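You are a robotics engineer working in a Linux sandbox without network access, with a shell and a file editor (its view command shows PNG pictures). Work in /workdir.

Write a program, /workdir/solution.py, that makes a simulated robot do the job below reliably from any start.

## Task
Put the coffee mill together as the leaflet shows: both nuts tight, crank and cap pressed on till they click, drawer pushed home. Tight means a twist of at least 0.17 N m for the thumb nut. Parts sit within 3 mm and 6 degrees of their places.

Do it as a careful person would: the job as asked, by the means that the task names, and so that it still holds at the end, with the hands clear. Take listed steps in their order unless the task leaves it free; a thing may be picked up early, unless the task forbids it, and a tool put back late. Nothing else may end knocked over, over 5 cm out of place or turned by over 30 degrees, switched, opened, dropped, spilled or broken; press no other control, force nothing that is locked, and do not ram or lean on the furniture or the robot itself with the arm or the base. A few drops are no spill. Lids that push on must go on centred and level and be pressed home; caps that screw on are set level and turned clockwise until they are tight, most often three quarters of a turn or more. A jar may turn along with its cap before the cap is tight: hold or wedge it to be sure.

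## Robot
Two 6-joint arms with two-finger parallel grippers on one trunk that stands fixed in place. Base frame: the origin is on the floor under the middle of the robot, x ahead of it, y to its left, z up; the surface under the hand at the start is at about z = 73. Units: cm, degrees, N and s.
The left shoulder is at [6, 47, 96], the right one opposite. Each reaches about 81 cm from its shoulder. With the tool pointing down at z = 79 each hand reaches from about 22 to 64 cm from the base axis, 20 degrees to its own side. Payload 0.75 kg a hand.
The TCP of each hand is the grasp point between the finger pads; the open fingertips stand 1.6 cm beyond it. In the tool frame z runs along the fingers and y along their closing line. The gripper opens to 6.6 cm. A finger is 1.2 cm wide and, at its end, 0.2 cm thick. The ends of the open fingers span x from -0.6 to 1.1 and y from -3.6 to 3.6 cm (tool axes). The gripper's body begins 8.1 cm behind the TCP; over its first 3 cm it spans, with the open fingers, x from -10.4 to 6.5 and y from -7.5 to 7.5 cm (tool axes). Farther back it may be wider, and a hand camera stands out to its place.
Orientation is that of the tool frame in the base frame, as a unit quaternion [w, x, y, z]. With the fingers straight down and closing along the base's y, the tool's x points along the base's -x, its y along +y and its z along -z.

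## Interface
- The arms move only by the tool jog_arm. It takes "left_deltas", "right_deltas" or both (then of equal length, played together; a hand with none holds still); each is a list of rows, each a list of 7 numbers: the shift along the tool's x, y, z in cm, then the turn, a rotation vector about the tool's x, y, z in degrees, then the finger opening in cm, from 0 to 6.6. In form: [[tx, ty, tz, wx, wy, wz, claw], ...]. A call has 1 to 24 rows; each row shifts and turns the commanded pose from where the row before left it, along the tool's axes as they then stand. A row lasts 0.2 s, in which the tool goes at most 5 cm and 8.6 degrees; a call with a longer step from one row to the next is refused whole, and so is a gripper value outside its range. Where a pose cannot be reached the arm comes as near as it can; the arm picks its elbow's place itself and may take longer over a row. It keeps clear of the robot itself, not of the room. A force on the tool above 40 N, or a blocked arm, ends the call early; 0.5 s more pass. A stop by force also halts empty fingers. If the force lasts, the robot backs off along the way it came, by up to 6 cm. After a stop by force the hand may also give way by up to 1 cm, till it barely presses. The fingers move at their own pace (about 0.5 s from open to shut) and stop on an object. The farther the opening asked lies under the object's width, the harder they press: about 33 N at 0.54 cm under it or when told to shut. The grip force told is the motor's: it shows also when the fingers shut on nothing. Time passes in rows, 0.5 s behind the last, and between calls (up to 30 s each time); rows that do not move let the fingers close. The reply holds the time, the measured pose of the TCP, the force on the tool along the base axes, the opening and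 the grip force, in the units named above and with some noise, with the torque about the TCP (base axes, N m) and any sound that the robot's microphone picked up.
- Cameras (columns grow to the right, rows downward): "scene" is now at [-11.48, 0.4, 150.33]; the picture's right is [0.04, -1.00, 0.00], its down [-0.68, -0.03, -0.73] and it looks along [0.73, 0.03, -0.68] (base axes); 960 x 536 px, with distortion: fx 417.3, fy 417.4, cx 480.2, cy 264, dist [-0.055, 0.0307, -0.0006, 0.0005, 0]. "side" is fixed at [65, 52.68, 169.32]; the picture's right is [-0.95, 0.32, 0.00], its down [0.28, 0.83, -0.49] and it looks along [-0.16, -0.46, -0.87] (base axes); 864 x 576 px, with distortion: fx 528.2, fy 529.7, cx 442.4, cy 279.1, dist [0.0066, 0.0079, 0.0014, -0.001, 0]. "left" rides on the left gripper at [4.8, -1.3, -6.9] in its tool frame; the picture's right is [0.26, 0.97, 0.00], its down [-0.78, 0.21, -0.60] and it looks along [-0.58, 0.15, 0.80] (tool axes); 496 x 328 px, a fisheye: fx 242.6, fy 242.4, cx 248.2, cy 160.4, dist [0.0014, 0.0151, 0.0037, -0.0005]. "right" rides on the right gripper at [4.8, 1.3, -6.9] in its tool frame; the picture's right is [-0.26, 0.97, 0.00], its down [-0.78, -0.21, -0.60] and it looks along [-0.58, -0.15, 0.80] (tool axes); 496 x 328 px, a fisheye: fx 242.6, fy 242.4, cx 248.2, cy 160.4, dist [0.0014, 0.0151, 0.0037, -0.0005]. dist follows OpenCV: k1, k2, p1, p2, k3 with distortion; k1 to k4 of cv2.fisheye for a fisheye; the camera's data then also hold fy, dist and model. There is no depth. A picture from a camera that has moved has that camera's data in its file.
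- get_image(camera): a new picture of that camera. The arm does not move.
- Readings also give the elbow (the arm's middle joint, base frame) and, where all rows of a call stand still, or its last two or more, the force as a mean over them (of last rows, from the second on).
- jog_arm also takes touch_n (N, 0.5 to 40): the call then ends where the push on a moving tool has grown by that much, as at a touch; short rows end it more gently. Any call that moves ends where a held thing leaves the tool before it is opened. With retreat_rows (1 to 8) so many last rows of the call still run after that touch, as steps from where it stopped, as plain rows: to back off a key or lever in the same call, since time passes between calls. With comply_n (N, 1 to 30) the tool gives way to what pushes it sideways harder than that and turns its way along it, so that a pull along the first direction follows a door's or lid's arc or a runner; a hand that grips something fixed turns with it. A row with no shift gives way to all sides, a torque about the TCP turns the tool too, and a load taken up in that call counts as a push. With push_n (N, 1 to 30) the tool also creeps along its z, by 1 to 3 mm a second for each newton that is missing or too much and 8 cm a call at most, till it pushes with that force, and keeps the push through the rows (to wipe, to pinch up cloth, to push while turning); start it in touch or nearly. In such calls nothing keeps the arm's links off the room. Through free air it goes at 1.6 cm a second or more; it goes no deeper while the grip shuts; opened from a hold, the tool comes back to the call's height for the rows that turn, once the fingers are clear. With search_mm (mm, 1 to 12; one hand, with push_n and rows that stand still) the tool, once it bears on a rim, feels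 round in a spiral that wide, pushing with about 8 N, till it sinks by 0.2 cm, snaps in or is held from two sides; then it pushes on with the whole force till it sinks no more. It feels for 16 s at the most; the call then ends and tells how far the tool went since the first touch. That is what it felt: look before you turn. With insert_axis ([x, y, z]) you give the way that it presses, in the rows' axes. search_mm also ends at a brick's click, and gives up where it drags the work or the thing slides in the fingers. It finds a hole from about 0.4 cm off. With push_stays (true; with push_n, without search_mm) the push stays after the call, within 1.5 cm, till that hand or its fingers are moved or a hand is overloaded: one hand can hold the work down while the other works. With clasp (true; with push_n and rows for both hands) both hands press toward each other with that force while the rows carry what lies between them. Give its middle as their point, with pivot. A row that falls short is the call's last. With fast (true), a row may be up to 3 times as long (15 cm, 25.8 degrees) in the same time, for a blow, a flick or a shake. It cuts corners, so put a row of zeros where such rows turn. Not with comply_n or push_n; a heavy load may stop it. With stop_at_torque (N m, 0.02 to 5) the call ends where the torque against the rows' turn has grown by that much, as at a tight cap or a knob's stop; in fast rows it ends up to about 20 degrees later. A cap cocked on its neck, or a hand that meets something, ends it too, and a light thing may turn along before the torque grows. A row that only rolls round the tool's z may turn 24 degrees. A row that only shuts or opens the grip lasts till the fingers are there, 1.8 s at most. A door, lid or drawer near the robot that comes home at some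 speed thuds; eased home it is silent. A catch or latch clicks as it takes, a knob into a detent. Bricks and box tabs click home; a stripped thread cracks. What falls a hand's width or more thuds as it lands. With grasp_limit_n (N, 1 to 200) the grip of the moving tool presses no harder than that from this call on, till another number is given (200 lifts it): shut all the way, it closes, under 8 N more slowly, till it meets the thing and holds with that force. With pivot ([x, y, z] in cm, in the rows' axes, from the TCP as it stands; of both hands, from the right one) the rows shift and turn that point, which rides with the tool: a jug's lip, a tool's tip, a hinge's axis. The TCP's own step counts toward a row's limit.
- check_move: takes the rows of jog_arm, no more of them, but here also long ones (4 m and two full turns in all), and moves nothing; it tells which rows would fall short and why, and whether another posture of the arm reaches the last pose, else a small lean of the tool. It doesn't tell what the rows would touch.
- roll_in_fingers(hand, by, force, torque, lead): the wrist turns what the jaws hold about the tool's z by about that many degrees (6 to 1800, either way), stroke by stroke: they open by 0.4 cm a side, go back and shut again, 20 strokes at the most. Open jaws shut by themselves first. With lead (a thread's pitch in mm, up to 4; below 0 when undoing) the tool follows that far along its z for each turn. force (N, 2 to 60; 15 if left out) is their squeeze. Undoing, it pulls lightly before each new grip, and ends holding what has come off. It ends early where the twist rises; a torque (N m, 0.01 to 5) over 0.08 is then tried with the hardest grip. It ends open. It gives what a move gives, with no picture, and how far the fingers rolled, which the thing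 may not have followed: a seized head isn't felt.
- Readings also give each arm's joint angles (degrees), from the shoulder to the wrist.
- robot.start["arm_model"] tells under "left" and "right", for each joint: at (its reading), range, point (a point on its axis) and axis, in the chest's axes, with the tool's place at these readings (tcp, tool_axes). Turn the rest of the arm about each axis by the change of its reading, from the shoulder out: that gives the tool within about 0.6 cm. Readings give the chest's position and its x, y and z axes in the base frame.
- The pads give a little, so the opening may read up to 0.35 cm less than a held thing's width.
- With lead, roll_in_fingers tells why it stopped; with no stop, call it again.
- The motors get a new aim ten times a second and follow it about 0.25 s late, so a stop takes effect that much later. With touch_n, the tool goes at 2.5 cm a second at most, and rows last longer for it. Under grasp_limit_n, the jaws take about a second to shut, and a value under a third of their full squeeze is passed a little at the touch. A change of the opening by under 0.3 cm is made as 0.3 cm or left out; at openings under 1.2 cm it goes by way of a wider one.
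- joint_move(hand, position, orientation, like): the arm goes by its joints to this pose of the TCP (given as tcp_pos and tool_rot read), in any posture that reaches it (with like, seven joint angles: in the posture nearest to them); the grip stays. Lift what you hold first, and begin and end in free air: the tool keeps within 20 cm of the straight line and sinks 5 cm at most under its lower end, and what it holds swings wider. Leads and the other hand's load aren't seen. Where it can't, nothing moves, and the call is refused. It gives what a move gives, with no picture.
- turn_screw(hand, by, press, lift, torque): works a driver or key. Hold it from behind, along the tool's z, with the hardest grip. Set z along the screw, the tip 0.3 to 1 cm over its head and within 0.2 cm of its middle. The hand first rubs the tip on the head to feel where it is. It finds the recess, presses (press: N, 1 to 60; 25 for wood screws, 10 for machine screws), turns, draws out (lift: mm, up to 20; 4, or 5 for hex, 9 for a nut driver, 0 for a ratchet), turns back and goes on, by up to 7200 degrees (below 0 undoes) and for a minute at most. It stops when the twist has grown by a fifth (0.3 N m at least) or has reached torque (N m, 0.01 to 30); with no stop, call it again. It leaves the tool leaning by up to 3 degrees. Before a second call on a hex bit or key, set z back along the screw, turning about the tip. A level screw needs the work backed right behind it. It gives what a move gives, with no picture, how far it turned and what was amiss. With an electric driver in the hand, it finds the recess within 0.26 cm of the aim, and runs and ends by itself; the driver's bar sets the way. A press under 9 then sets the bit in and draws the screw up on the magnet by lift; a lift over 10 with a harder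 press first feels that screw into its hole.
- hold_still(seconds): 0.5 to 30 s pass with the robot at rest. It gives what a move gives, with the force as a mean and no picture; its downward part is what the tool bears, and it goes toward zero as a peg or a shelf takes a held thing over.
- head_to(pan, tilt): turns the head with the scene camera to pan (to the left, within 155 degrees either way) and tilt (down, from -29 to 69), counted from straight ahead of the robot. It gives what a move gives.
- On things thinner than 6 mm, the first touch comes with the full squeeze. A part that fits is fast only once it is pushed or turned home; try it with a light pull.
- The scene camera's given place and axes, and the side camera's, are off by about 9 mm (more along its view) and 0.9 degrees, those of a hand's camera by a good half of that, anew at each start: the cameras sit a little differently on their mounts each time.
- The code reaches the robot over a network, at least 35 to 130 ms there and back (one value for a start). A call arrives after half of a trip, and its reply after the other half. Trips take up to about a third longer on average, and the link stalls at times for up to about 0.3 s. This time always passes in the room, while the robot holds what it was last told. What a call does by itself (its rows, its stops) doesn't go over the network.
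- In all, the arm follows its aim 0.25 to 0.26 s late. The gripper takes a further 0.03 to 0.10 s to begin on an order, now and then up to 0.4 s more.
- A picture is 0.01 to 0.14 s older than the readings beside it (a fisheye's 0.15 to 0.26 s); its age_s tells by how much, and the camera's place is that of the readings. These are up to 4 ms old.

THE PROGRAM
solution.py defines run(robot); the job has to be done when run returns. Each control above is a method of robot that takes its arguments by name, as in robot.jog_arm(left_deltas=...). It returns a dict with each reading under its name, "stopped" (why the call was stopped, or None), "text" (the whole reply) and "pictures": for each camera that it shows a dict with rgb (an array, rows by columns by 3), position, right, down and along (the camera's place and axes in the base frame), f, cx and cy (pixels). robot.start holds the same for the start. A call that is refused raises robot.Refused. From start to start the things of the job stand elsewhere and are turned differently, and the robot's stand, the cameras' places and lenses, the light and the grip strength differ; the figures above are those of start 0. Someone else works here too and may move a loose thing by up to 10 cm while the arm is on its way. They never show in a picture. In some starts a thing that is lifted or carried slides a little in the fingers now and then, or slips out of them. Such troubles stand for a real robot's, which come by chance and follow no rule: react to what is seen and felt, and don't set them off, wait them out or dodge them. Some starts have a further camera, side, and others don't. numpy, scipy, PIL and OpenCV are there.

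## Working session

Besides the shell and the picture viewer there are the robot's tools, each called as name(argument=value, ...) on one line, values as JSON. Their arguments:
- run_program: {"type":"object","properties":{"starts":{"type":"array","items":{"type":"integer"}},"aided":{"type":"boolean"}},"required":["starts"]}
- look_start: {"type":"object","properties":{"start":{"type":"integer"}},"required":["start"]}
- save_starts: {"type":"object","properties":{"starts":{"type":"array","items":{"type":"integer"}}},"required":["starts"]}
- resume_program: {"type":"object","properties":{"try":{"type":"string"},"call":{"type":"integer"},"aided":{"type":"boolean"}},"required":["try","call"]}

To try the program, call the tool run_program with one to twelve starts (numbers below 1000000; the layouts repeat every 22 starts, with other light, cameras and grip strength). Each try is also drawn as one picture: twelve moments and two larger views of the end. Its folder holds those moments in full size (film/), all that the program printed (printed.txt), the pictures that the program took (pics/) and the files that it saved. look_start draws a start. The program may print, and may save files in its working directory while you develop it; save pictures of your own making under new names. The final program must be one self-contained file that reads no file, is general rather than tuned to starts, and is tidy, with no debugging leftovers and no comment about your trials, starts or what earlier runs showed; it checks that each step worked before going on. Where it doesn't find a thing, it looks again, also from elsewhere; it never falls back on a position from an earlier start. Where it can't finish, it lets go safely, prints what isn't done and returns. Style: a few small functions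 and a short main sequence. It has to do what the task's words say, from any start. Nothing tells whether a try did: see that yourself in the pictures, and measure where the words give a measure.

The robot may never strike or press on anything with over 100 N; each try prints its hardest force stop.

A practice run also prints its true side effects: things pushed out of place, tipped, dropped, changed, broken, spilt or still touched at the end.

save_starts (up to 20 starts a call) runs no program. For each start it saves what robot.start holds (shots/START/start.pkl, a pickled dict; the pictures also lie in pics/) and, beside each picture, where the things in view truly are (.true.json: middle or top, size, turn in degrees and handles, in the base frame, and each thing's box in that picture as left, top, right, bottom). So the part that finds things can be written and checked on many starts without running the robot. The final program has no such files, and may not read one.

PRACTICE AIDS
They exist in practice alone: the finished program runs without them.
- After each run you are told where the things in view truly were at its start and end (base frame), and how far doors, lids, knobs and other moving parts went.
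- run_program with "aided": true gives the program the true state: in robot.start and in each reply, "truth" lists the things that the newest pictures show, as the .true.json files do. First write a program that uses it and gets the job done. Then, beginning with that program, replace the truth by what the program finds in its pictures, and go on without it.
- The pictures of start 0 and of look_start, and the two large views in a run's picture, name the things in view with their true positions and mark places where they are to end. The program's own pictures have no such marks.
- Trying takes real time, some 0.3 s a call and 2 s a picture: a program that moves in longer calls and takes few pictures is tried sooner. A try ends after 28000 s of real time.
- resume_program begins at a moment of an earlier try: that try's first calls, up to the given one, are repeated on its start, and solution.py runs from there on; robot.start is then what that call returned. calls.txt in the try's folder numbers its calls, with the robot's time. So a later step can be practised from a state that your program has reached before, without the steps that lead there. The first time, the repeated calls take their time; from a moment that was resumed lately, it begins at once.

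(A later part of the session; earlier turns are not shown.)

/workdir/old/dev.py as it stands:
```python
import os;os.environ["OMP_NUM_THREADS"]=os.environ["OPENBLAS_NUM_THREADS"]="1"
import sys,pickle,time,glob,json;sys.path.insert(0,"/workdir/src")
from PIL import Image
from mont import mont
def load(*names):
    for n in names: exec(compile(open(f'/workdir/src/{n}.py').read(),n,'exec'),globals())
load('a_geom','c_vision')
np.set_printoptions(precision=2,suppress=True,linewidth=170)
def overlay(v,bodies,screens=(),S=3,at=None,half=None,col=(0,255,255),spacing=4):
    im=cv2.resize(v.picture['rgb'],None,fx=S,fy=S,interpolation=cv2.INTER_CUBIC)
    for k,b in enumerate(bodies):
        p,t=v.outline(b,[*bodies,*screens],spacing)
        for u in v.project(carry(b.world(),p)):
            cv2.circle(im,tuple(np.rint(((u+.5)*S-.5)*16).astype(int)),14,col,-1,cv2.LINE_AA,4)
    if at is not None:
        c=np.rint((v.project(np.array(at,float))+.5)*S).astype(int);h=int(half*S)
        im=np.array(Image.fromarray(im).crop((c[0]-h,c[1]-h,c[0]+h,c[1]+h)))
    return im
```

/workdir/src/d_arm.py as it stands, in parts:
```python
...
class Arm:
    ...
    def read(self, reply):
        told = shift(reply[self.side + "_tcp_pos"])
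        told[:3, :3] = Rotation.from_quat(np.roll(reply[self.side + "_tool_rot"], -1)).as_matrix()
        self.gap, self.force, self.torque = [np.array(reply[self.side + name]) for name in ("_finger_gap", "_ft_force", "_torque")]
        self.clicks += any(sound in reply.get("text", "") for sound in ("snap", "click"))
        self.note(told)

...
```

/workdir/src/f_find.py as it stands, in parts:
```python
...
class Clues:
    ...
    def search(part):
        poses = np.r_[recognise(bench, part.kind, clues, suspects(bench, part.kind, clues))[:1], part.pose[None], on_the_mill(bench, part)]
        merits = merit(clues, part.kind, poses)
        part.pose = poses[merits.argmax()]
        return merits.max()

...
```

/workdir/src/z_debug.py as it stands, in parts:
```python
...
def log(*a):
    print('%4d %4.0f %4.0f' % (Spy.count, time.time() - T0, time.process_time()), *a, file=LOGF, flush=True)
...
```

```bash
cd /workdir && cat ed.py; grep -v "jog\|followed" runs/044_start149/log.txt | sed -n '1,400p' | grep -n "spindle\|TROUBLE\|> " | head -70
```

```text
def sub(f,a,b,n=1):
    f='/workdir/src/'+f;s=open(f).read();assert s.count(a)>=1,(f,a);open(f,'w').write(s.replace(a,b) if n==0 else s.replace(a,b,n))
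def cut(f,a,z,b):
    "replaces from a up to (not including) z"
    f='/workdir/src/'+f;s=open(f).read();i=s.index(a);j=s.index(z,i+1) if z else len(s);open(f,'w').write(s[:i]+b+s[j:])
1:   0    0    1 > get_ready 
20:  62  235   43 > survey 
23:  86  319   59   found burr spindle [ 7.53 20.69  4.98] true [ 7.4 20.6  5. ] tilt 0 yaw -159.0 err [ 0.01  0.07 -0.02]
31:  86  319   59   found spindle cap [-12.17 -33.4    0.98] true [-12.1 -33.4   0.9] tilt 0 yaw 90.0 err [-0.15 -0.02  0.08]
34:  86  319   59 > assemble 
35:  86  319   59 > locate 
37:  96  339   61   identify burr spindle True sup 0.77 like 0.49 [63.29 21.14 74.64] tilt 0.1@105 yaw -39.8 true [ 7.4 20.6  5. ] tilt 0 yaw -159.0 err [-0.2   0.04 -0.02]
38:  96  339   61 > fetch 
39:  96  340   61 > pick left burr spindle tilt 48 az -64 v depth 1.20
41: 112  351   61 > lift 
42: 114  356   61   study burr spindle sup 0.26 moved [  0.08  -0.02   1.43   0.34 -14.67  -0.22] gap 0.61
43: 114  357   62 > insert 
44: 118  364   62 > pass_gate 0.72
45: 123  378   62   study burr spindle sup 0.22 moved [ 0.06 -0.04 -0.07 -0.   -2.08  0.01] gap 0.61
46: 124  379   62   measure burr spindle off [ 0.83 -0.45  3.5  -3.18 -4.5  -0.23] sup 0.22 box 0.58 lean mill [0.06 0.05 0.2 ] true [ 0.   0.  13.2] tilt 18 yaw -136.0 err [ 0.17 -0.17  2.84]
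48: 128  384   62   study burr spindle sup 0.23 moved [ 0.17 -0.02  0.08  0.15  1.21 -0.1 ] gap 0.61
49: 129  385   62   measure burr spindle off [ 0.16 -0.06  3.47 -0.65 -0.18 -0.2 ] sup 0.22 box 0.59 lean mill [0.05 0.04 0.32] true [-0.2  0.1 13.2] tilt 16 yaw -137.0 err [ 0.08 -0.1   2.84]
51: 134  390   62   study burr spindle sup 0.24 moved [ 0.08 -0.03  0.07  0.37  1.42 -0.23] gap 0.61
52: 135  392   62   measure burr spindle off [ 0.14 -0.04  3.42  0.04  0.61 -0.09] sup 0.24 box 0.58 lean mill [0.04 0.02 0.33] true [-0.2  0.1 13.2] tilt 16 yaw -137.0 err [ 0.14 -0.15  2.8 ]
53: 138  412   62   study burr spindle sup 0.25 moved [ 0.01  0.    0.08  0.12  0.69 -0.08] gap 0.61
54: 139  413   62   measure burr spindle off [ 0.24  0.    3.38  0.79  1.64 -0.14] sup 0.25 box 0.56 lean mill [-0.    0.01  0.43] true [-0.1  0.1 13.2] tilt 17 yaw -137.0 err [ 0.22 -0.16  2.75]
55: 141  418   63   study burr spindle sup 0.25 moved [ 0.15  0.04 -0.01 -0.16  1.4   0.1 ] gap 0.61
56: 142  419   63   measure burr spindle off [ 0.27 -0.01  3.39 -0.24 -0.84  0.24] sup 0.25 box 0.55 lean mill [0.02 0.01 0.43] true [-0.1  0.1 13.2] tilt 16 yaw -137.0 err [ 0.04 -0.09  2.76]
58: 146  424   63   study burr spindle sup 0.25 moved [ 0.01  0.02  0.11  0.04  0.6  -0.03] gap 0.61
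59: 147  425   63   measure burr spindle off [ 0.19 -0.    3.37 -0.36 -0.93 -0.06] sup 0.24 box 0.56 lean mill [0.02 0.02 0.42] true [-0.2  0.1 13.2] tilt 16 yaw -137.0 err [ 0.05 -0.06  2.74]
61: 152  430   63   study burr spindle sup 0.26 moved [-0.01  0.02  0.08  0.13  0.88 -0.09] gap 0.61
62: 153  431   63   measure burr spindle off [ 0.17  0.01  3.35 -0.08 -0.1   0.39] sup 0.25 box 0.56 lean mill [0.02 0.02 0.39] true [-0.2  0.1 13.2] tilt 16 yaw -137.0 err [ 0.1  -0.08  2.72]
63: 156  454   63   study burr spindle sup 0.26 moved [-0.01  0.02 -0.06  0.06  1.24 -0.05] gap 0.61
64: 157  455   63   measure burr spindle off [ 0.26 -0.08  3.25  0.58  1.46 -0.22] sup 0.26 box 0.55 lean mill [0.01 0.04 0.34] true [-0.1  0.1 13.2] tilt 17 yaw -138.0 err [ 0.22 -0.23  2.63]
65: 159  459   63   study burr spindle sup 0.24 moved [ 0.03  0.    0.03  0.02  0.02 -0.02] gap 0.61
66: 160  461   63   measure burr spindle off [ 0.22 -0.04  3.33 -0.87 -1.24  0.28] sup 0.24 box 0.57 lean mill [0.01 0.04 0.36] true [-0.2  0.1 13.2] tilt 15 yaw -138.0 err [ 0.05 -0.06  2.7 ]
68: 164  465   64   study burr spindle sup 0.26 moved [ 0.02  0.03  0.02 -0.21  0.01  0.14] gap 0.61
69: 165  467   64   measure burr spindle off [ 0.27 -0.08  3.3  -0.61 -1.7  -0.08] sup 0.27 box 0.56 lean mill [0.02 0.03 0.37] true [-0.1  0.1 13.2] tilt 16 yaw -138.0 err [-0.05 -0.12  2.67]
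71: 170  472   64   study burr spindle sup 0.26 moved [-0.04  0.01  0.01  0.06  0.02 -0.04] gap 0.61
72: 171  473   64   measure burr spindle off [ 0.24 -0.06  3.33 -0.35 -0.29 -0.16] sup 0.26 box 0.56 lean mill [0.   0.03 0.42] true [-0.1  0.1 13.2] tilt 16 yaw -138.0 err [ 0.05 -0.12  2.7 ]
73: 174  496   64   study burr spindle sup 0.25 moved [-0.07 -0.    0.03  0.15  0.15 -0.1 ] gap 0.61
74: 175  498   64   measure burr spindle off [-0.68 -0.52  3.5  -0.51 -0.02 -0.03] sup 0.26 box 0.56 lean mill [ 0.07 -0.01  0.3 ] true [-1.  -0.4 13.4] tilt 15 yaw -139.0 err [ 0.07 -0.09  2.68]
75: 177  501   64   study burr spindle sup 0.25 moved [ 0.18  0.02 -0.05 -0.15  0.85  0.08] gap 0.61
76: 178  502   64   measure burr spindle off [-0.5  -0.81  3.44 -0.67 -1.15 -0.28] sup 0.26 box 0.56 lean mill [0.04 0.04 0.15] true [-0.9 -0.6 13.4] tilt 16 yaw -139.0 err [ 0.03 -0.15  2.61]
78: 182  507   65   study burr spindle sup 0.33 moved [ 0.91 -0.07  1.38  0.88  1.1  -0.61] gap 0.61
79: 183  509   65   measure burr spindle off [ 0.03 -0.32  1.57 -0.01  2.81  0.03] sup 0.28 box 0.58 lean mill [0.03 0.06 0.21] true [-0.4 -0.1 13.3] tilt 19 yaw -138.0 err [ 0.41 -0.21  0.85]
81: 188  515   65   study burr spindle sup 0.28 moved [ 0.08  0.02 -0.02 -0.04  0.22  0.03] gap 0.61
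82: 189  516   65   measure burr spindle off [-0.28 -0.2   1.59  0.37  0.41 -0.42] sup 0.28 box 0.56 lean mill [0.02 0.06 0.06] true [-0.7 -0.1 13.3] tilt 16 yaw -140.0 err [ 0.19 -0.13  0.86]
83: 192  538   65   study burr spindle sup 0.30 moved [ 0.19 -0.01 -0.05  0.02  0.26 -0.02] gap 0.61
84: 193  539   65   measure burr spindle off [ 0.09 -0.18  1.19  0.53  0.92  0.48] sup 0.28 box 0.55 lean mill [-0.02  0.06 -0.04] true [-0.3 -0.1 13.3] tilt 20 yaw -137.0 err [ 0.21 -0.12  0.47]
85: 195  542   65   study burr spindle sup 0.38 moved [ 0.19  0.07  0.11 -0.04  2.1   0.03] gap 0.61
86: 196  544   66   measure burr spindle off [-0.69  0.16  1.13  2.22  2.3  -0.49] sup 0.34 box 0.59 lean mill [-0.02  0.05  0.06] true [-0.8  0.  13.4] tilt 15 yaw -139.0 err [ 0.05 -0.03  0.3 ]
88: 204  551   66   study burr spindle sup 0.37 moved [ 0.16  0.07 -0.05 -0.31  1.74  0.26] gap 0.61
89: 205  552   66   measure burr spindle off [-0.2   0.38  0.75  2.41  2.79  0.11] sup 0.36 box 0.58 lean mill [-0.03  0.05  0.13] true [-0.3  0.2 13.2] tilt 15 yaw -138.0 err [ 0.08 -0.03  0.12]
91: 211  559   66   study burr spindle sup 0.33 moved [ 0.09  0.15 -0.06 -0.6   0.87  0.58] gap 0.61
92: 212  560   66   measure burr spindle off [ 0.08  0.13  0.65  1.69  0.29 -0.11] sup 0.33 box 0.57 lean mill [-0.04  0.07  0.  ] true [-0.3  0.1 13.3] tilt 15 yaw -138.0 err [ 0.14 -0.12 -0.08]
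93: 215  582   66   study burr spindle sup 0.28 moved [ 0.14  0.16 -0.25 -0.68  0.76  0.67] gap 0.61
94: 216  584   66   measure burr spindle off [-0.46  0.17  0.79  1.81 -1.91 -0.39] sup 0.27 box 0.58 lean mill [-0.07  0.03  0.12] true [-0.7 -0.1 13.4] tilt 13 yaw -137.0 err [-0.19  0.12 -0.05]
95: 216  584   66 TROUBLE in pass_gate the burr spindle would not go on
96: 216  584   66 TROUBLE in insert the burr spindle would not go on
97: 216  584   66 TROUBLE in assemble the burr spindle would not go on
98: 216  584   66 > recover 
99: 217  585   66 > lift 
100: 222  592   66 > set_down 
102: 231  602   67 > let_go 
103: 236  607   67 > assemble 
104: 236  607   67 > locate 
106: 238  610   67 > survey 
108: 261  686   82   found burr spindle [-24.76   2.04   3.48] true [-24.6   2.1   3.5] tilt 0 yaw 140.0 err [-0.21 -0.07 -0.03]
116: 261  686   82   found spindle cap [-12.27 -33.62   1.17] true [-12.1 -33.4   0.9] tilt 0 yaw 90.0 err [-0.26 -0.24  0.26]
118: 266  698   82   identify burr spindle True sup 0.76 like 0.49 [31.25  2.46 73.17] tilt 0.5@74 yaw -66.3 true [-24.6   2.1   3.5] tilt 0 yaw 140.0 err [-0.06 -0.24 -0.02]
119: 266  698   82 > fetch 
120: 266  699   83 > pick left burr spindle tilt 48 az -126 v depth 1.20
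122: 280  710   83 > lift 
123: 282  713   83   study burr spindle sup 0.49 moved [-0.02 -0.03 -0.1  -0.08  0.99  0.1 ] gap 0.87
```

```bash
cd /workdir && for d in runs/04[24]_start*; do echo -n "$d: "; grep "study" $d/log.txt | awk '{n=""; for(i=5;i<=NF;i++){if($i=="sup"){s=$(i+1);break}; n=n $i}; if(!(n in m)||s<m[n])m[n]=s} END{for(k in m) printf "%s=%s ", substr(k,length(k)-4), m[k]; print ""}'; done
```

```text
runs/042_start101: crank=0.47 rawer=0.45 rring=0.50 erlid=0.60 lecap=0.62 ollar=0.67 mbnut=0.58 opper=0.67 indle=0.56 
runs/042_start103: crank=0.52 rawer=0.43 rring=0.63 erlid=0.65 lecap=0.67 ollar=0.74 mbnut=0.57 opper=0.62 indle=0.53 
runs/042_start108: crank=0.45 rawer=0.42 rring=0.63 erlid=0.63 lecap=0.63 ollar=0.67 mbnut=0.49 opper=0.61 indle=0.53 
runs/042_start109: crank=0.51 rawer=0.40 rring=0.55 erlid=0.79 lecap=0.61 ollar=0.69 mbnut=0.57 opper=0.65 indle=0.45 
runs/042_start111: crank=0.56 rawer=0.40 rring=0.65 erlid=0.59 lecap=0.63 ollar=0.63 mbnut=0.63 opper=0.69 indle=0.51 
runs/042_start112: crank=0.50 rawer=0.44 rring=0.58 erlid=0.65 lecap=0.58 ollar=0.66 mbnut=0.61 opper=0.64 indle=0.46 
runs/042_start113: crank=0.58 rawer=0.47 rring=0.60 erlid=0.63 lecap=0.53 ollar=0.66 mbnut=0.55 opper=0.72 indle=0.48 
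runs/042_start115: crank=0.43 rawer=0.32 rring=0.54 erlid=0.63 lecap=0.64 ollar=0.67 mbnut=0.57 opper=0.73 indle=0.52 
runs/042_start116: crank=0.51 rawer=0.43 rring=0.59 erlid=0.62 lecap=0.66 ollar=0.68 mbnut=0.62 opper=0.76 indle=0.61 
runs/042_start117: crank=0.53 rawer=0.43 rring=0.62 erlid=0.63 lecap=0.70 ollar=0.69 mbnut=0.62 opper=0.66 indle=0.55 
runs/042_start121: crank=0.52 rawer=0.42 rring=0.61 erlid=0.77 lecap=0.63 ollar=0.69 mbnut=0.64 opper=0.67 indle=0.57 
runs/042_start123: crank=0.45 rawer=0.45 rring=0.61 erlid=0.66 lecap=0.64 ollar=0.63 mbnut=0.48 opper=0.62 indle=0.52 
runs/044_start132: crank=0.47 rawer=0.46 rring=0.63 erlid=0.58 lecap=0.68 ollar=0.65 mbnut=0.58 opper=0.65 indle=0.54 
runs/044_start136: crank=0.48 rawer=0.44 rring=0.61 erlid=0.61 lecap=0.57 ollar=0.67 mbnut=0.63 opper=0.67 indle=0.59 
runs/044_start140: crank=0.50 rawer=0.46 rring=0.66 erlid=0.62 lecap=0.67 ollar=0.63 mbnut=0.58 opper=0.74 indle=0.54 
runs/044_start141: crank=0.55 rawer=0.42 rring=0.52 erlid=0.55 lecap=0.61 ollar=0.68 mbnut=0.59 opper=0.64 indle=0.54 
runs/044_start142: crank=0.59 rawer=0.45 rring=0.65 erlid=0.52 lecap=0.68 ollar=0.69 mbnut=0.51 opper=0.69 indle=0.66 
runs/044_start144: crank=0.50 rawer=0.35 rring=0.52 erlid=0.53 lecap=0.60 ollar=0.63 mbnut=0.53 opper=0.38 indle=0.52 
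runs/044_start145: crank=0.49 rawer=0.50 rring=0.61 erlid=0.60 lecap=0.67 ollar=0.69 mbnut=0.59 opper=0.63 indle=0.51 
runs/044_start146: crank=0.45 rawer=0.44 rring=0.58 erlid=0.72 lecap=0.66 ollar=0.63 mbnut=0.50 opper=0.66 indle=0.56 
runs/044_start148: crank=0.48 rawer=0.41 rring=0.56 erlid=0.61 lecap=0.62 ollar=0.60 mbnut=0.51 opper=0.59 indle=0.57 
runs/044_start149: crank=0.51 rawer=0.53 rring=0.63 erlid=0.62 lecap=0.66 ollar=0.74 mbnut=0.60 opper=0.59 indle=0.22 
runs/044_start150: crank=0.56 rawer=0.47 rring=0.63 erlid=0.58 lecap=0.64 ollar=0.71 mbnut=0.56 opper=0.69 indle=0.61 
runs/044_start151: crank=0.53 rawer=0.46 rring=0.60 erlid=0.58 lecap=0.66 ollar=0.55 mbnut=0.62 opper=0.63 indle=0.59 
```

```bash
cd /workdir && cat dev.py; cat t_b.py | head -40; ls runs/044_start149 | head -30; ls runs/044_start149/pics | sed -n '20,50p'
```

```text
import os;os.environ["OMP_NUM_THREADS"]=os.environ["OPENBLAS_NUM_THREADS"]="1"
import sys,pickle,time,glob,json
from PIL import Image
from mont import mont
for _f in sorted(glob.glob('/workdir/src/[a-g]_*.py')): exec(compile(open(_f).read(),_f,'exec'),globals())
np.set_printoptions(precision=2,suppress=True,linewidth=170)
exec(open('/workdir/src/y_tools.py').read(),globals())
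class Fake:
    def __init__(s,n): s.start=pickle.load(open(f'/workdir/shots/{n}/start.pkl','rb'))
def truth_of(n):
    seen={}
    for f in sorted(glob.glob(f'/workdir/shots/{n}/pics/*.true.json')):
        for t in json.load(open(f))['things']: seen[(t['name'],tuple(t['centre']))]=t
    return list(seen.values())
def load(n):
    D=pickle.load(open(f'/workdir/data/{n}.pkl','rb'));b=Bench(Fake(n));b.board.pose=D['bench']['board'];V=[]
    for a,d in zip(b.arms,D['bench']['arms']): a.__dict__.update(d)
    for r in D['views']:
        p=dict(r['picture']);p['rgb']=cv2.imdecode(np.frombuffer(p['rgb'],np.uint8),1)
        if r['side']:
            arm=b.arms[r['side']=='right'];o=b.other(arm);arm.gap,o.gap=r['told'][1],r['told'][3];arm.note(r['told'][0]);o.note(r['told'][2])
            v=View(p,Body(None,arm.mount,parent=arm.hand),b.things()+arm.fingers+o.fingers+[Body(PALM,o.hand.pose)])
        else:
            v=View(p,Body(None,r['camera'],(0.9,0.9)),b.things());register(v,v.camera,b.things(),20);v.camera.loosen(None)
        v.r=r;v.tag=r['tag'];V.append(v)
    b.D=b.board.pose@inv(D['F']);b.F=D['F'];b.truth=D['truth']
    return b,V
import re
def pictures_of(run):
    calls=[l.split() for l in open(f'/workdir/runs/{run}/calls.txt')];nos=[int(c[0]) for c in calls if c[-1]=='get_image']
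    fs=sorted([f for f in glob.glob(f'/workdir/runs/{run}/pics/*.png') if not os.path.basename(f).startswith('000')],key=lambda f:int(os.path.basename(f).split('_')[0]))
    return dict(zip(nos[len(nos)-len(fs):],fs))
def read_picture(f):
    p=json.load(open(f[:-3]+'json'));p['rgb']=np.array(Image.open(f).convert('RGB'));return p
def bench_at(run,k):
    D=pickle.load(open(f'/workdir/runs/{run}/ck_{k}.pkl','rb'));s=D['bench'];b=Bench(Fake(0));b.mill.pose=s['mill'];b.board.pose=s['board']
    for a,d in zip(b.arms,s['arms']): a.__dict__.update(d);a.note(a.told)
    for p,(p.pose,p.seat) in zip(b.parts,s['parts']):
        if p.seat is not None:p.parent=b.mill
    b.truth=D['truth'];return b
def views_at(b,files,gaps):
    ps=[(b.arms['right' in os.path.basename(f)],read_picture(f)) for f in files]
    for (a,p),g in zip(ps,gaps): a.gap=g;a.note(camera_pose(p)@inv(a.given_mount))
    return [View(p,Body(None,a.mount,parent=a.hand),b.things()+a.fingers+b.other(a).fingers+[Body(PALM,b.other(a).hand.pose)]) for a,p in ps]
def numbers(s): return np.array(s.split(),float)
import glob,re,pickle
for r in sorted(glob.glob('runs/04[124]_start*')):
    L=open(r+'/log.txt').read()
    if 'CHECKPOINT 9' not in L: continue
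    seg=L[L.index('CHECKPOINT 8'):L.index('CHECKPOINT 9')]
    seg=seg[seg.rindex('> press_home'):]
    seg=seg[:seg.index(' pressed')]
    J=[l for l in seg.split('\n') if ' jog ' in l]
    F=[eval(re.search(r' F (\[[^]]*\])',l)[1]) for l in J];P=[eval(re.search(r'pos (\[[^]]*\])',l)[1]) for l in J]
    k=[i for i,l in enumerate(J) if 'snap' in l]
    k=k[0] if k else len(J)-2
    T=pickle.load(open(r+'/ck_9.pkl','rb'))['truth'];T2=pickle.load(open(r+'/ck_10.pkl','rb'))['truth']
    print(r[5:],'snap' if 'snap' in seg else '----','Fz',[f[2] for f in F[k-3:k+1]],'step',[round(a-b,2) for a,b in zip(P[k],P[k-1])],'cap z',T['spindle cap'][0]['centre'][2],T2['spindle cap'][0]['centre'][2],T2['spindle cap'][0]['tilt'],'crank',T2['mill crank'][0]['centre'][2])
calls.txt
ck_0.pkl
ck_1.pkl
ck_10.pkl
ck_2.pkl
ck_3.pkl
ck_4.pkl
ck_5.pkl
ck_6.pkl
ck_7.pkl
ck_8.pkl
ck_9.pkl
film
film.png
log.txt
o_0096_locate.jpg
o_0114_study.jpg
o_0124_measure.jpg
o_0129_measure.jpg
o_0135_measure.jpg
o_0139_measure.jpg
o_0142_measure.jpg
o_0147_measure.jpg
o_0153_measure.jpg
o_0157_measure.jpg
o_0160_measure.jpg
o_0165_measure.jpg
o_0171_measure.jpg
o_0175_measure.jpg
o_0178_measure.jpg
017_left.png
020_left.json
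020_left.png
023_left.json
023_left.png
025_left.json
025_left.png
029_left.json
029_left.png
034_left.json
034_left.png
040_left.json
040_left.png
045_left.json
045_left.png
051_right.json
051_right.png
054_right.json
054_right.png
057_right.json
057_right.png
059_right.json
059_right.png
062_right.json
062_right.png
068_right.json
068_right.png
073_right.json
073_right.png
078_right.json
078_right.png
```

```bash
cd /workdir && for n in 150 149 148; do grep -A40 "> press_home" runs/044_start$n/log.txt | tail -1 >/dev/null; awk '/> press_home/{c++} c==2' runs/044_start$n/log.txt | awk '/CHECKPOINT/{exit} {print}' | grep -v followed | cut -c1-200 | tail -22; echo; done
```

```text
1336 2459  182    jog l 4 claw 3.0  pos [55.13, 6.94, 99.73] F [18.3, -8.7, 0.6] M [0.08, 0.04, -0.03] gap 2.96 0.1 
1337 2460  182    jog l 16 claw 3.0  pos [54.82, 0.41, 99.2] F [12.3, -11.7, 0.3] M [0.11, 0.09, 0.02] gap 2.96 0.0 
1338 2461  182    jog l 4 claw 3.0  pos [54.86, 0.32, 97.13] F [2.1, -0.5, 3.3] M [0.05, 0.18, 0.01] gap 2.96 0.2 
1339 2461  182   top [-0.05 -0.12  0.18  0.93  0.08 -0.  ] sup 0.77 true [ 0.  -0.4 17.7] tilt 2 yaw 117.0 err [-0.07  0.27 -0.02]
1340 2462  182    jog l 1 claw 3.0  pos [54.91, 0.28, 96.77] F [-1.5, 0.6, 2.9] M [0.06, 0.18, 0.02] gap 2.96 0.0 
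1341 2462  182    jog l 1 claw 3.0  pos [54.9, 0.19, 96.21] F [3.5, -3.4, 3.2] M [0.05, 0.16, 0.02] gap 2.96 0.1 
1342 2462  182    jog l 1 claw 3.0  pos [54.92, 0.25, 96.12] F [-2.1, 2.8, 1.9] M [0.08, 0.13, 0.03] gap 2.96 0.1 
1343 2462  182    jog l 1 claw 3.0  pos [55.0, 0.23, 95.8] F [-2.2, 2.5, 1.1] M [0.07, 0.16, 0.03] gap 2.96 0.1 
1343 2462  182   eased True 4 [ 0.17 -0.12 -1.2 ] left [-0.06 -0.03  0.18  0.03  0.03  0.02]
1344 2463  182    jog l 2 claw 0.0  pos [55.01, 0.21, 95.77] F [-1.9, 2.6, 1.3] M [0.12, 0.13, 0.03] gap 0.0 25.8 
1345 2463  182    jog l 1 claw 0.0  pos [54.96, 0.18, 95.51] F [2.5, -2.0, 3.6] M [0.2, 0.08, -0.04] gap 0.0 25.4 
1346 2463  182    jog l 1 claw 0.0  pos [54.96, 0.18, 95.33] F [1.7, -1.0, 3.5] M [0.19, 0.13, 0.03] gap 0.0 25.6 
1347 2464  182    jog l 1 claw 0.0  pos [55.0, 0.17, 95.23] F [5.0, -3.9, 5.2] M [0.15, 0.16, 0.03] gap 0.0 25.9 
1348 2465  182    jog l 1 claw 0.0  pos [55.02, 0.15, 95.23] F [3.5, -3.9, 5.4] M [0.16, 0.17, 0.05] gap 0.0 25.7 
1349 2466  182    jog l 1 claw 0.0  pos [55.1, 0.09, 95.17] F [9.6, -7.9, 8.1] M [0.07, 0.16, 0.01] gap 0.0 25.7 
1349 2466  182   eased False 5 [-0.08 -0.02 -1.19] left [-0.17  0.14 -0.59  0.54  0.62 -0.07]
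1350 2467  182    jog l 1 claw 0.0  pos [55.0, -0.06, 95.04] F [8.9, -9.2, 5.5] M [0.24, 0.29, 0.03] gap 0.0 25.5 
1351 2468  182    jog l 1 claw 0.0  pos [54.65, -0.13, 94.42] F [-3.0, 1.6, 4.4] M [0.15, 0.09, 0.04] gap 0.0 25.8 !!['heard: snap']
1352 2469  182    jog l 2 claw 0.0  pos [54.52, -0.2, 94.35] F [0.9, 0.1, -1.7] M [-0.05, 0.11, 0.0] gap 0.0 25.5 
1352 2469  182   pressed 1 3 left tilt 42 az -37 [-3.0, 1.6, 4.4]
1353 2470  182    jog l 2 claw 3.0  pos [53.6, -1.13, 94.45] F [-1.8, -1.6, -1.3] M [0.0, -0.01, -0.01] gap 2.96 0.1 
1354 2472  182    jog l 6 claw 3.0  pos [53.47, -1.09, 98.42] F [2.1, -1.5, -4.9] M [-0.1, -0.19, -0.04] gap 3.0 0.0 

1468 2637  182    jog l 18 claw 3.0  pos [55.37, 0.36, 98.89] F [-10.9, 10.3, -2.1] M [-0.03, 0.09, -0.01] gap 3.04 0.1 
1469 2638  182    jog l 5 claw 3.0  pos [55.31, 0.44, 96.84] F [2.1, -1.2, 3.8] M [0.12, 0.22, 0.02] gap 3.04 0.1 
1470 2639  182   top [-0.   -0.12  0.18  0.54  0.02 -0.  ] sup 0.74 true [ 0.  -0.2 17.7] tilt 2 yaw 170.0 err [-0.02  0.07 -0.02]
1471 2639  182    jog l 1 claw 3.0  pos [55.31, 0.44, 96.55] F [0.9, -1.1, 3.9] M [0.17, 0.27, 0.03] gap 3.04 0.0 
1472 2639  182    jog l 1 claw 3.0  pos [55.32, 0.44, 96.23] F [1.5, -0.6, 3.7] M [0.14, 0.26, 0.04] gap 3.04 0.2 
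1473 2640  182    jog l 1 claw 3.0  pos [55.26, 0.36, 95.69] F [-5.7, 6.0, 0.7] M [-0.21, -0.1, 0.0] gap 3.04 0.1 
1473 2640  182   eased True 3 [-0.04 -0.05 -1.16] left [ 0.03  0.01 -0.02 -0.27 -0.14  0.04]
1474 2640  182    jog l 2 claw 0.0  pos [55.21, 0.34, 95.63] F [1.3, -1.5, 2.9] M [0.14, 0.2, 0.0] gap 0.0 25.7 
1475 2640  182    jog l 1 claw 0.0  pos [55.14, 0.28, 95.51] F [-3.2, 3.9, 1.1] M [0.1, 0.03, -0.02] gap 0.0 26.0 
1476 2640  182    jog l 1 claw 0.0  pos [55.31, 0.32, 95.31] F [1.6, -1.4, 3.5] M [0.23, 0.14, 0.0] gap 0.0 25.7 
1477 2641  182    jog l 1 claw 0.0  pos [55.28, 0.36, 95.09] F [1.7, -3.0, 2.8] M [0.18, 0.18, 0.02] gap 0.0 26.0 
1478 2641  182    jog l 1 claw 0.0  pos [55.4, 0.35, 94.99] F [4.1, -5.3, 5.6] M [0.15, 0.18, 0.04] gap 0.0 25.6 
1479 2643  182    jog l 1 claw 0.0  pos [55.44, 0.29, 94.93] F [7.1, -7.7, 5.7] M [0.12, 0.21, 0.05] gap 0.0 25.5 
1480 2643  182    jog l 1 claw 0.0  pos [55.42, 0.43, 94.88] F [1.0, -0.7, 4.6] M [-0.16, -0.3, -0.02] gap 0.0 25.9 
1480 2643  182   eased False 6 [ 0.08  0.03 -1.36] left [-0.14 -0.04 -0.61  0.24  0.21  0.1 ]
1481 2644  182    jog l 1 claw 0.0  pos [55.4, 0.41, 94.89] F [2.5, -3.1, 7.2] M [0.2, 0.13, 0.02] gap 0.0 26.1 
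1482 2645  182    jog l 1 claw 0.0  pos [55.46, 0.34, 94.93] F [1.6, -0.9, 7.8] M [0.14, 0.17, 0.05] gap 0.0 25.5 
1483 2646  182    jog l 1 claw 0.0  pos [55.54, 0.35, 94.63] F [5.7, -5.6, 8.2] M [0.09, 0.13, -0.01] gap 0.0 25.8 !!['heard: snap']
1484 2647  182    jog l 2 claw 0.0  pos [55.63, 0.4, 94.66] F [2.2, -1.5, -0.7] M [0.12, 0.11, 0.01] gap 0.0 25.4 
1484 2647  182   pressed 1 4 left tilt 42 az -39 [5.7, -5.6, 8.2]
1485 2647  182    jog l 2 claw 3.0  pos [55.57, 0.37, 94.66] F [7.4, -6.9, 1.1] M [0.18, 0.18, 0.01] gap 2.99 0.1 
1486 2648  182    jog l 7 claw 3.0  pos [55.61, 0.41, 98.72] F [3.8, -3.1, -4.3] M [-0.16, -0.26, 0.02] gap 2.99 0.0 

1273 2343  163   top [-0.06 -0.07  0.2   0.81  0.1  -0.  ] sup 0.73 true [ 0.1 -0.2 17.7] tilt 2 yaw -180.0 err [-0.17  0.11  0.  ]
1274 2343  163    jog l 1 claw 3.0  pos [55.7, 0.64, 96.07] F [4.0, -4.3, 4.0] M [0.13, 0.23, 0.03] gap 2.96 0.1 
1275 2344  163    jog l 1 claw 3.0  pos [55.68, 0.66, 95.63] F [-7.0, 7.7, 0.1] M [-0.22, -0.12, -0.05] gap 2.96 0.0 
1276 2344  163    jog l 1 claw 3.0  pos [55.61, 0.57, 95.01] F [-4.9, 5.7, 1.2] M [0.17, 0.23, 0.05] gap 2.96 0.1 
1276 2344  163   eased True 3 [-0.07 -0.07 -1.35] left [ 0.05 -0.04  0.11 -0.34 -0.42 -0.2 ]
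1277 2344  163    jog l 2 claw 0.0  pos [55.6, 0.55, 94.99] F [-2.1, 3.2, 2.2] M [0.12, 0.25, -0.01] gap 0.0 25.3 
1278 2344  163    jog l 1 claw 0.0  pos [55.65, 0.5, 95.06] F [-0.9, 1.4, 3.1] M [0.15, 0.26, 0.02] gap 0.0 25.3 
1279 2345  163    jog l 1 claw 0.0  pos [55.64, 0.43, 94.47] F [9.0, -8.8, 5.1] M [0.19, 0.12, 0.01] gap 0.0 25.4 
1280 2346  163    jog l 1 claw 0.0  pos [55.67, 0.43, 94.46] F [4.7, -5.3, 5.1] M [0.11, 0.01, 0.0] gap 0.0 25.8 
1281 2347  163    jog l 1 claw 0.0  pos [55.76, 0.49, 94.47] F [7.9, -7.2, 6.3] M [0.16, 0.22, 0.02] gap 0.0 26.0 
1282 2348  163    jog l 1 claw 0.0  pos [55.81, 0.46, 94.42] F [8.5, -9.8, 6.8] M [-0.06, -0.07, -0.01] gap 0.0 25.7 
1282 2348  163   eased False 5 [ 0.06 -0.02 -1.27] left [-0.17  0.1  -0.72  0.55  0.45  0.03]
1283 2349  163    jog l 1 claw 0.0  pos [55.82, 0.42, 94.36] F [7.9, -7.5, 8.5] M [0.14, 0.19, 0.02] gap 0.0 26.1 
1284 2350  163    jog l 1 claw 0.0  pos [55.74, 0.4, 94.13] F [4.2, -3.8, 7.0] M [0.15, 0.05, 0.04] gap 0.0 25.8 
1285 2350  163    jog l 1 claw 0.0  pos [55.76, 0.32, 94.05] F [0.1, -1.7, 7.2] M [0.2, 0.09, -0.02] gap 0.0 26.0 
1286 2351  163    jog l 1 claw 0.0  pos [55.77, 0.28, 93.98] F [-5.1, 4.8, 7.4] M [0.12, 0.15, 0.04] gap 0.0 25.4 
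1287 2352  163    jog l 1 claw 0.0  pos [55.82, 0.25, 93.93] F [0.8, -2.4, 10.1] M [-0.1, -0.1, -0.04] gap 0.0 25.8 
1288 2353  163    jog l 1 claw 0.0  pos [55.84, 0.25, 93.82] F [7.1, -7.2, 10.5] M [-0.16, -0.3, -0.04] gap 0.0 25.6 !!['heard: snap']
1289 2354  163    jog l 2 claw 0.0  pos [55.84, 0.17, 93.82] F [14.8, -14.4, 3.0] M [0.13, 0.22, 0.01] gap 0.0 25.5 
1289 2354  163   pressed 1 7 left tilt 44 az -39 [7.1, -7.2, 10.5]
1290 2356  163    jog l 2 claw 3.0  pos [55.69, 0.05, 93.86] F [-8.7, 8.2, -0.9] M [-0.17, -0.19, 0.0] gap 3.0 0.1 
1291 2356  163    jog l 6 claw 3.0  pos [55.62, 0.04, 97.86] F [-0.2, 0.0, -5.5] M [-0.17, -0.2, 0.02] gap 3.0 0.1 
```

```bash
cd /workdir && cat > t_b.py <<'E'
import glob,re,pickle,numpy as np
for r in sorted(glob.glob('runs/04[124]_start*')):
    L=open(r+'/log.txt').read()
    out=[]
    for seg in L.split('> press_home')[1:]:
        if ' pressed' not in seg: continue
        n=int(seg[seg.index(' pressed'):].split()[2])
        J=[l for l in seg[:seg.index(' pressed')].split('\n') if ' jog ' in l]
        P=np.array([eval(re.search(r'pos (\[[^]]*\])',l)[1]) for l in J])
        d=P[-2]-P[-n-1]
        out.append('%s n=%d side %.2f down %.2f'%('snap' if 'snap' in J[-2] else '----',n,np.hypot(*d[:2]),-d[2]))
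    print(r[5:],' | '.join(out))
E
python3 t_b.py
```

```text
041_start66 snap n=14 side 0.01 down 0.21 | snap n=3 side 0.06 down 0.10
041_start70 snap n=12 side 0.06 down 0.19 | snap n=4 side 0.10 down 0.17
041_start74 snap n=14 side 0.03 down 0.19 | ---- n=14 side 0.08 down 0.15
041_start75 snap n=14 side 0.17 down 0.19 | snap n=2 side 0.00 down 0.05
041_start76 snap n=14 side 0.03 down 0.16 | snap n=3 side 0.10 down 0.11
041_start78 snap n=18 side 0.15 down 0.15 | snap n=6 side 0.10 down 0.10
041_start79 snap n=13 side 0.16 down 0.16
041_start80 snap n=14 side 0.14 down 0.18 | snap n=3 side 0.01 down 0.10
041_start82 snap n=13 side 0.06 down 0.18 | snap n=3 side 0.11 down 0.15
041_start83 snap n=14 side 0.05 down 0.15 | snap n=5 side 0.08 down 0.21
041_start84 snap n=15 side 0.13 down 0.20 | snap n=5 side 0.13 down 0.12
041_start85 snap n=14 side 0.07 down 0.17 | snap n=9 side 0.33 down 0.70
042_start101 snap n=12 side 0.04 down 0.16 | snap n=4 side 0.02 down 0.14
042_start103 snap n=16 side 0.10 down 0.18 | snap n=5 side 0.09 down 0.17
042_start108 snap n=13 side 0.11 down 0.17 | snap n=2 side 0.18 down 0.10
042_start109 snap n=11 side 0.09 down 0.11 | snap n=4 side 0.08 down 0.14
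042_start111 snap n=13 side 0.03 down 0.22 | ---- n=13 side 0.07 down 0.05
042_start112 snap n=14 side 0.04 down 0.19 | snap n=7 side 0.44 down 0.70
042_start113 snap n=14 side 0.10 down 0.19 | snap n=3 side 0.21 down 0.13
042_start115 snap n=18 side 0.15 down 0.20 | snap n=3 side 0.13 down 0.07
042_start116 snap n=13 side 0.09 down 0.18 | snap n=2 side 0.00 down 0.10
042_start117 snap n=14 side 0.10 down 0.82 | snap n=2 side 0.07 down 0.03
042_start121 snap n=13 side 0.22 down 0.22 | snap n=3 side 0.13 down 0.10
042_start123 snap n=13 side 0.09 down 0.16 | ---- n=12 side 0.17 down 0.05
044_start132 snap n=13 side 0.11 down 0.19 | snap n=3 side 0.11 down 0.10
044_start136 snap n=16 side 0.14 down 0.22 | snap n=3 side 0.57 down 0.39
044_start140 snap n=14 side 0.09 down 0.17 | snap n=4 side 0.04 down 0.11
044_start141 snap n=14 side 0.15 down 0.15 | snap n=5 side 0.06 down 0.08
044_start142 snap n=14 side 0.07 down 0.16 | snap n=3 side 0.16 down 0.12
044_start144 snap n=13 side 0.03 down 0.12 | snap n=4 side 0.19 down 0.13
044_start145 snap n=13 side 0.09 down 0.15 | snap n=3 side 0.14 down 0.13
044_start146 snap n=15 side 0.09 down 0.22 | snap n=7 side 0.17 down 0.57
044_start148 snap n=15 side 0.12 down 0.17 | snap n=7 side 0.21 down 0.60
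044_start149 snap n=16 side 0.06 down 0.15 | snap n=4 side 0.14 down 0.25
044_start150 snap n=14 side 0.13 down 0.16 | snap n=3 side 0.50 down 0.75
044_start151 snap n=18 side 0.12 down 0.21 | snap n=2 side 0.03 down 0.05
```

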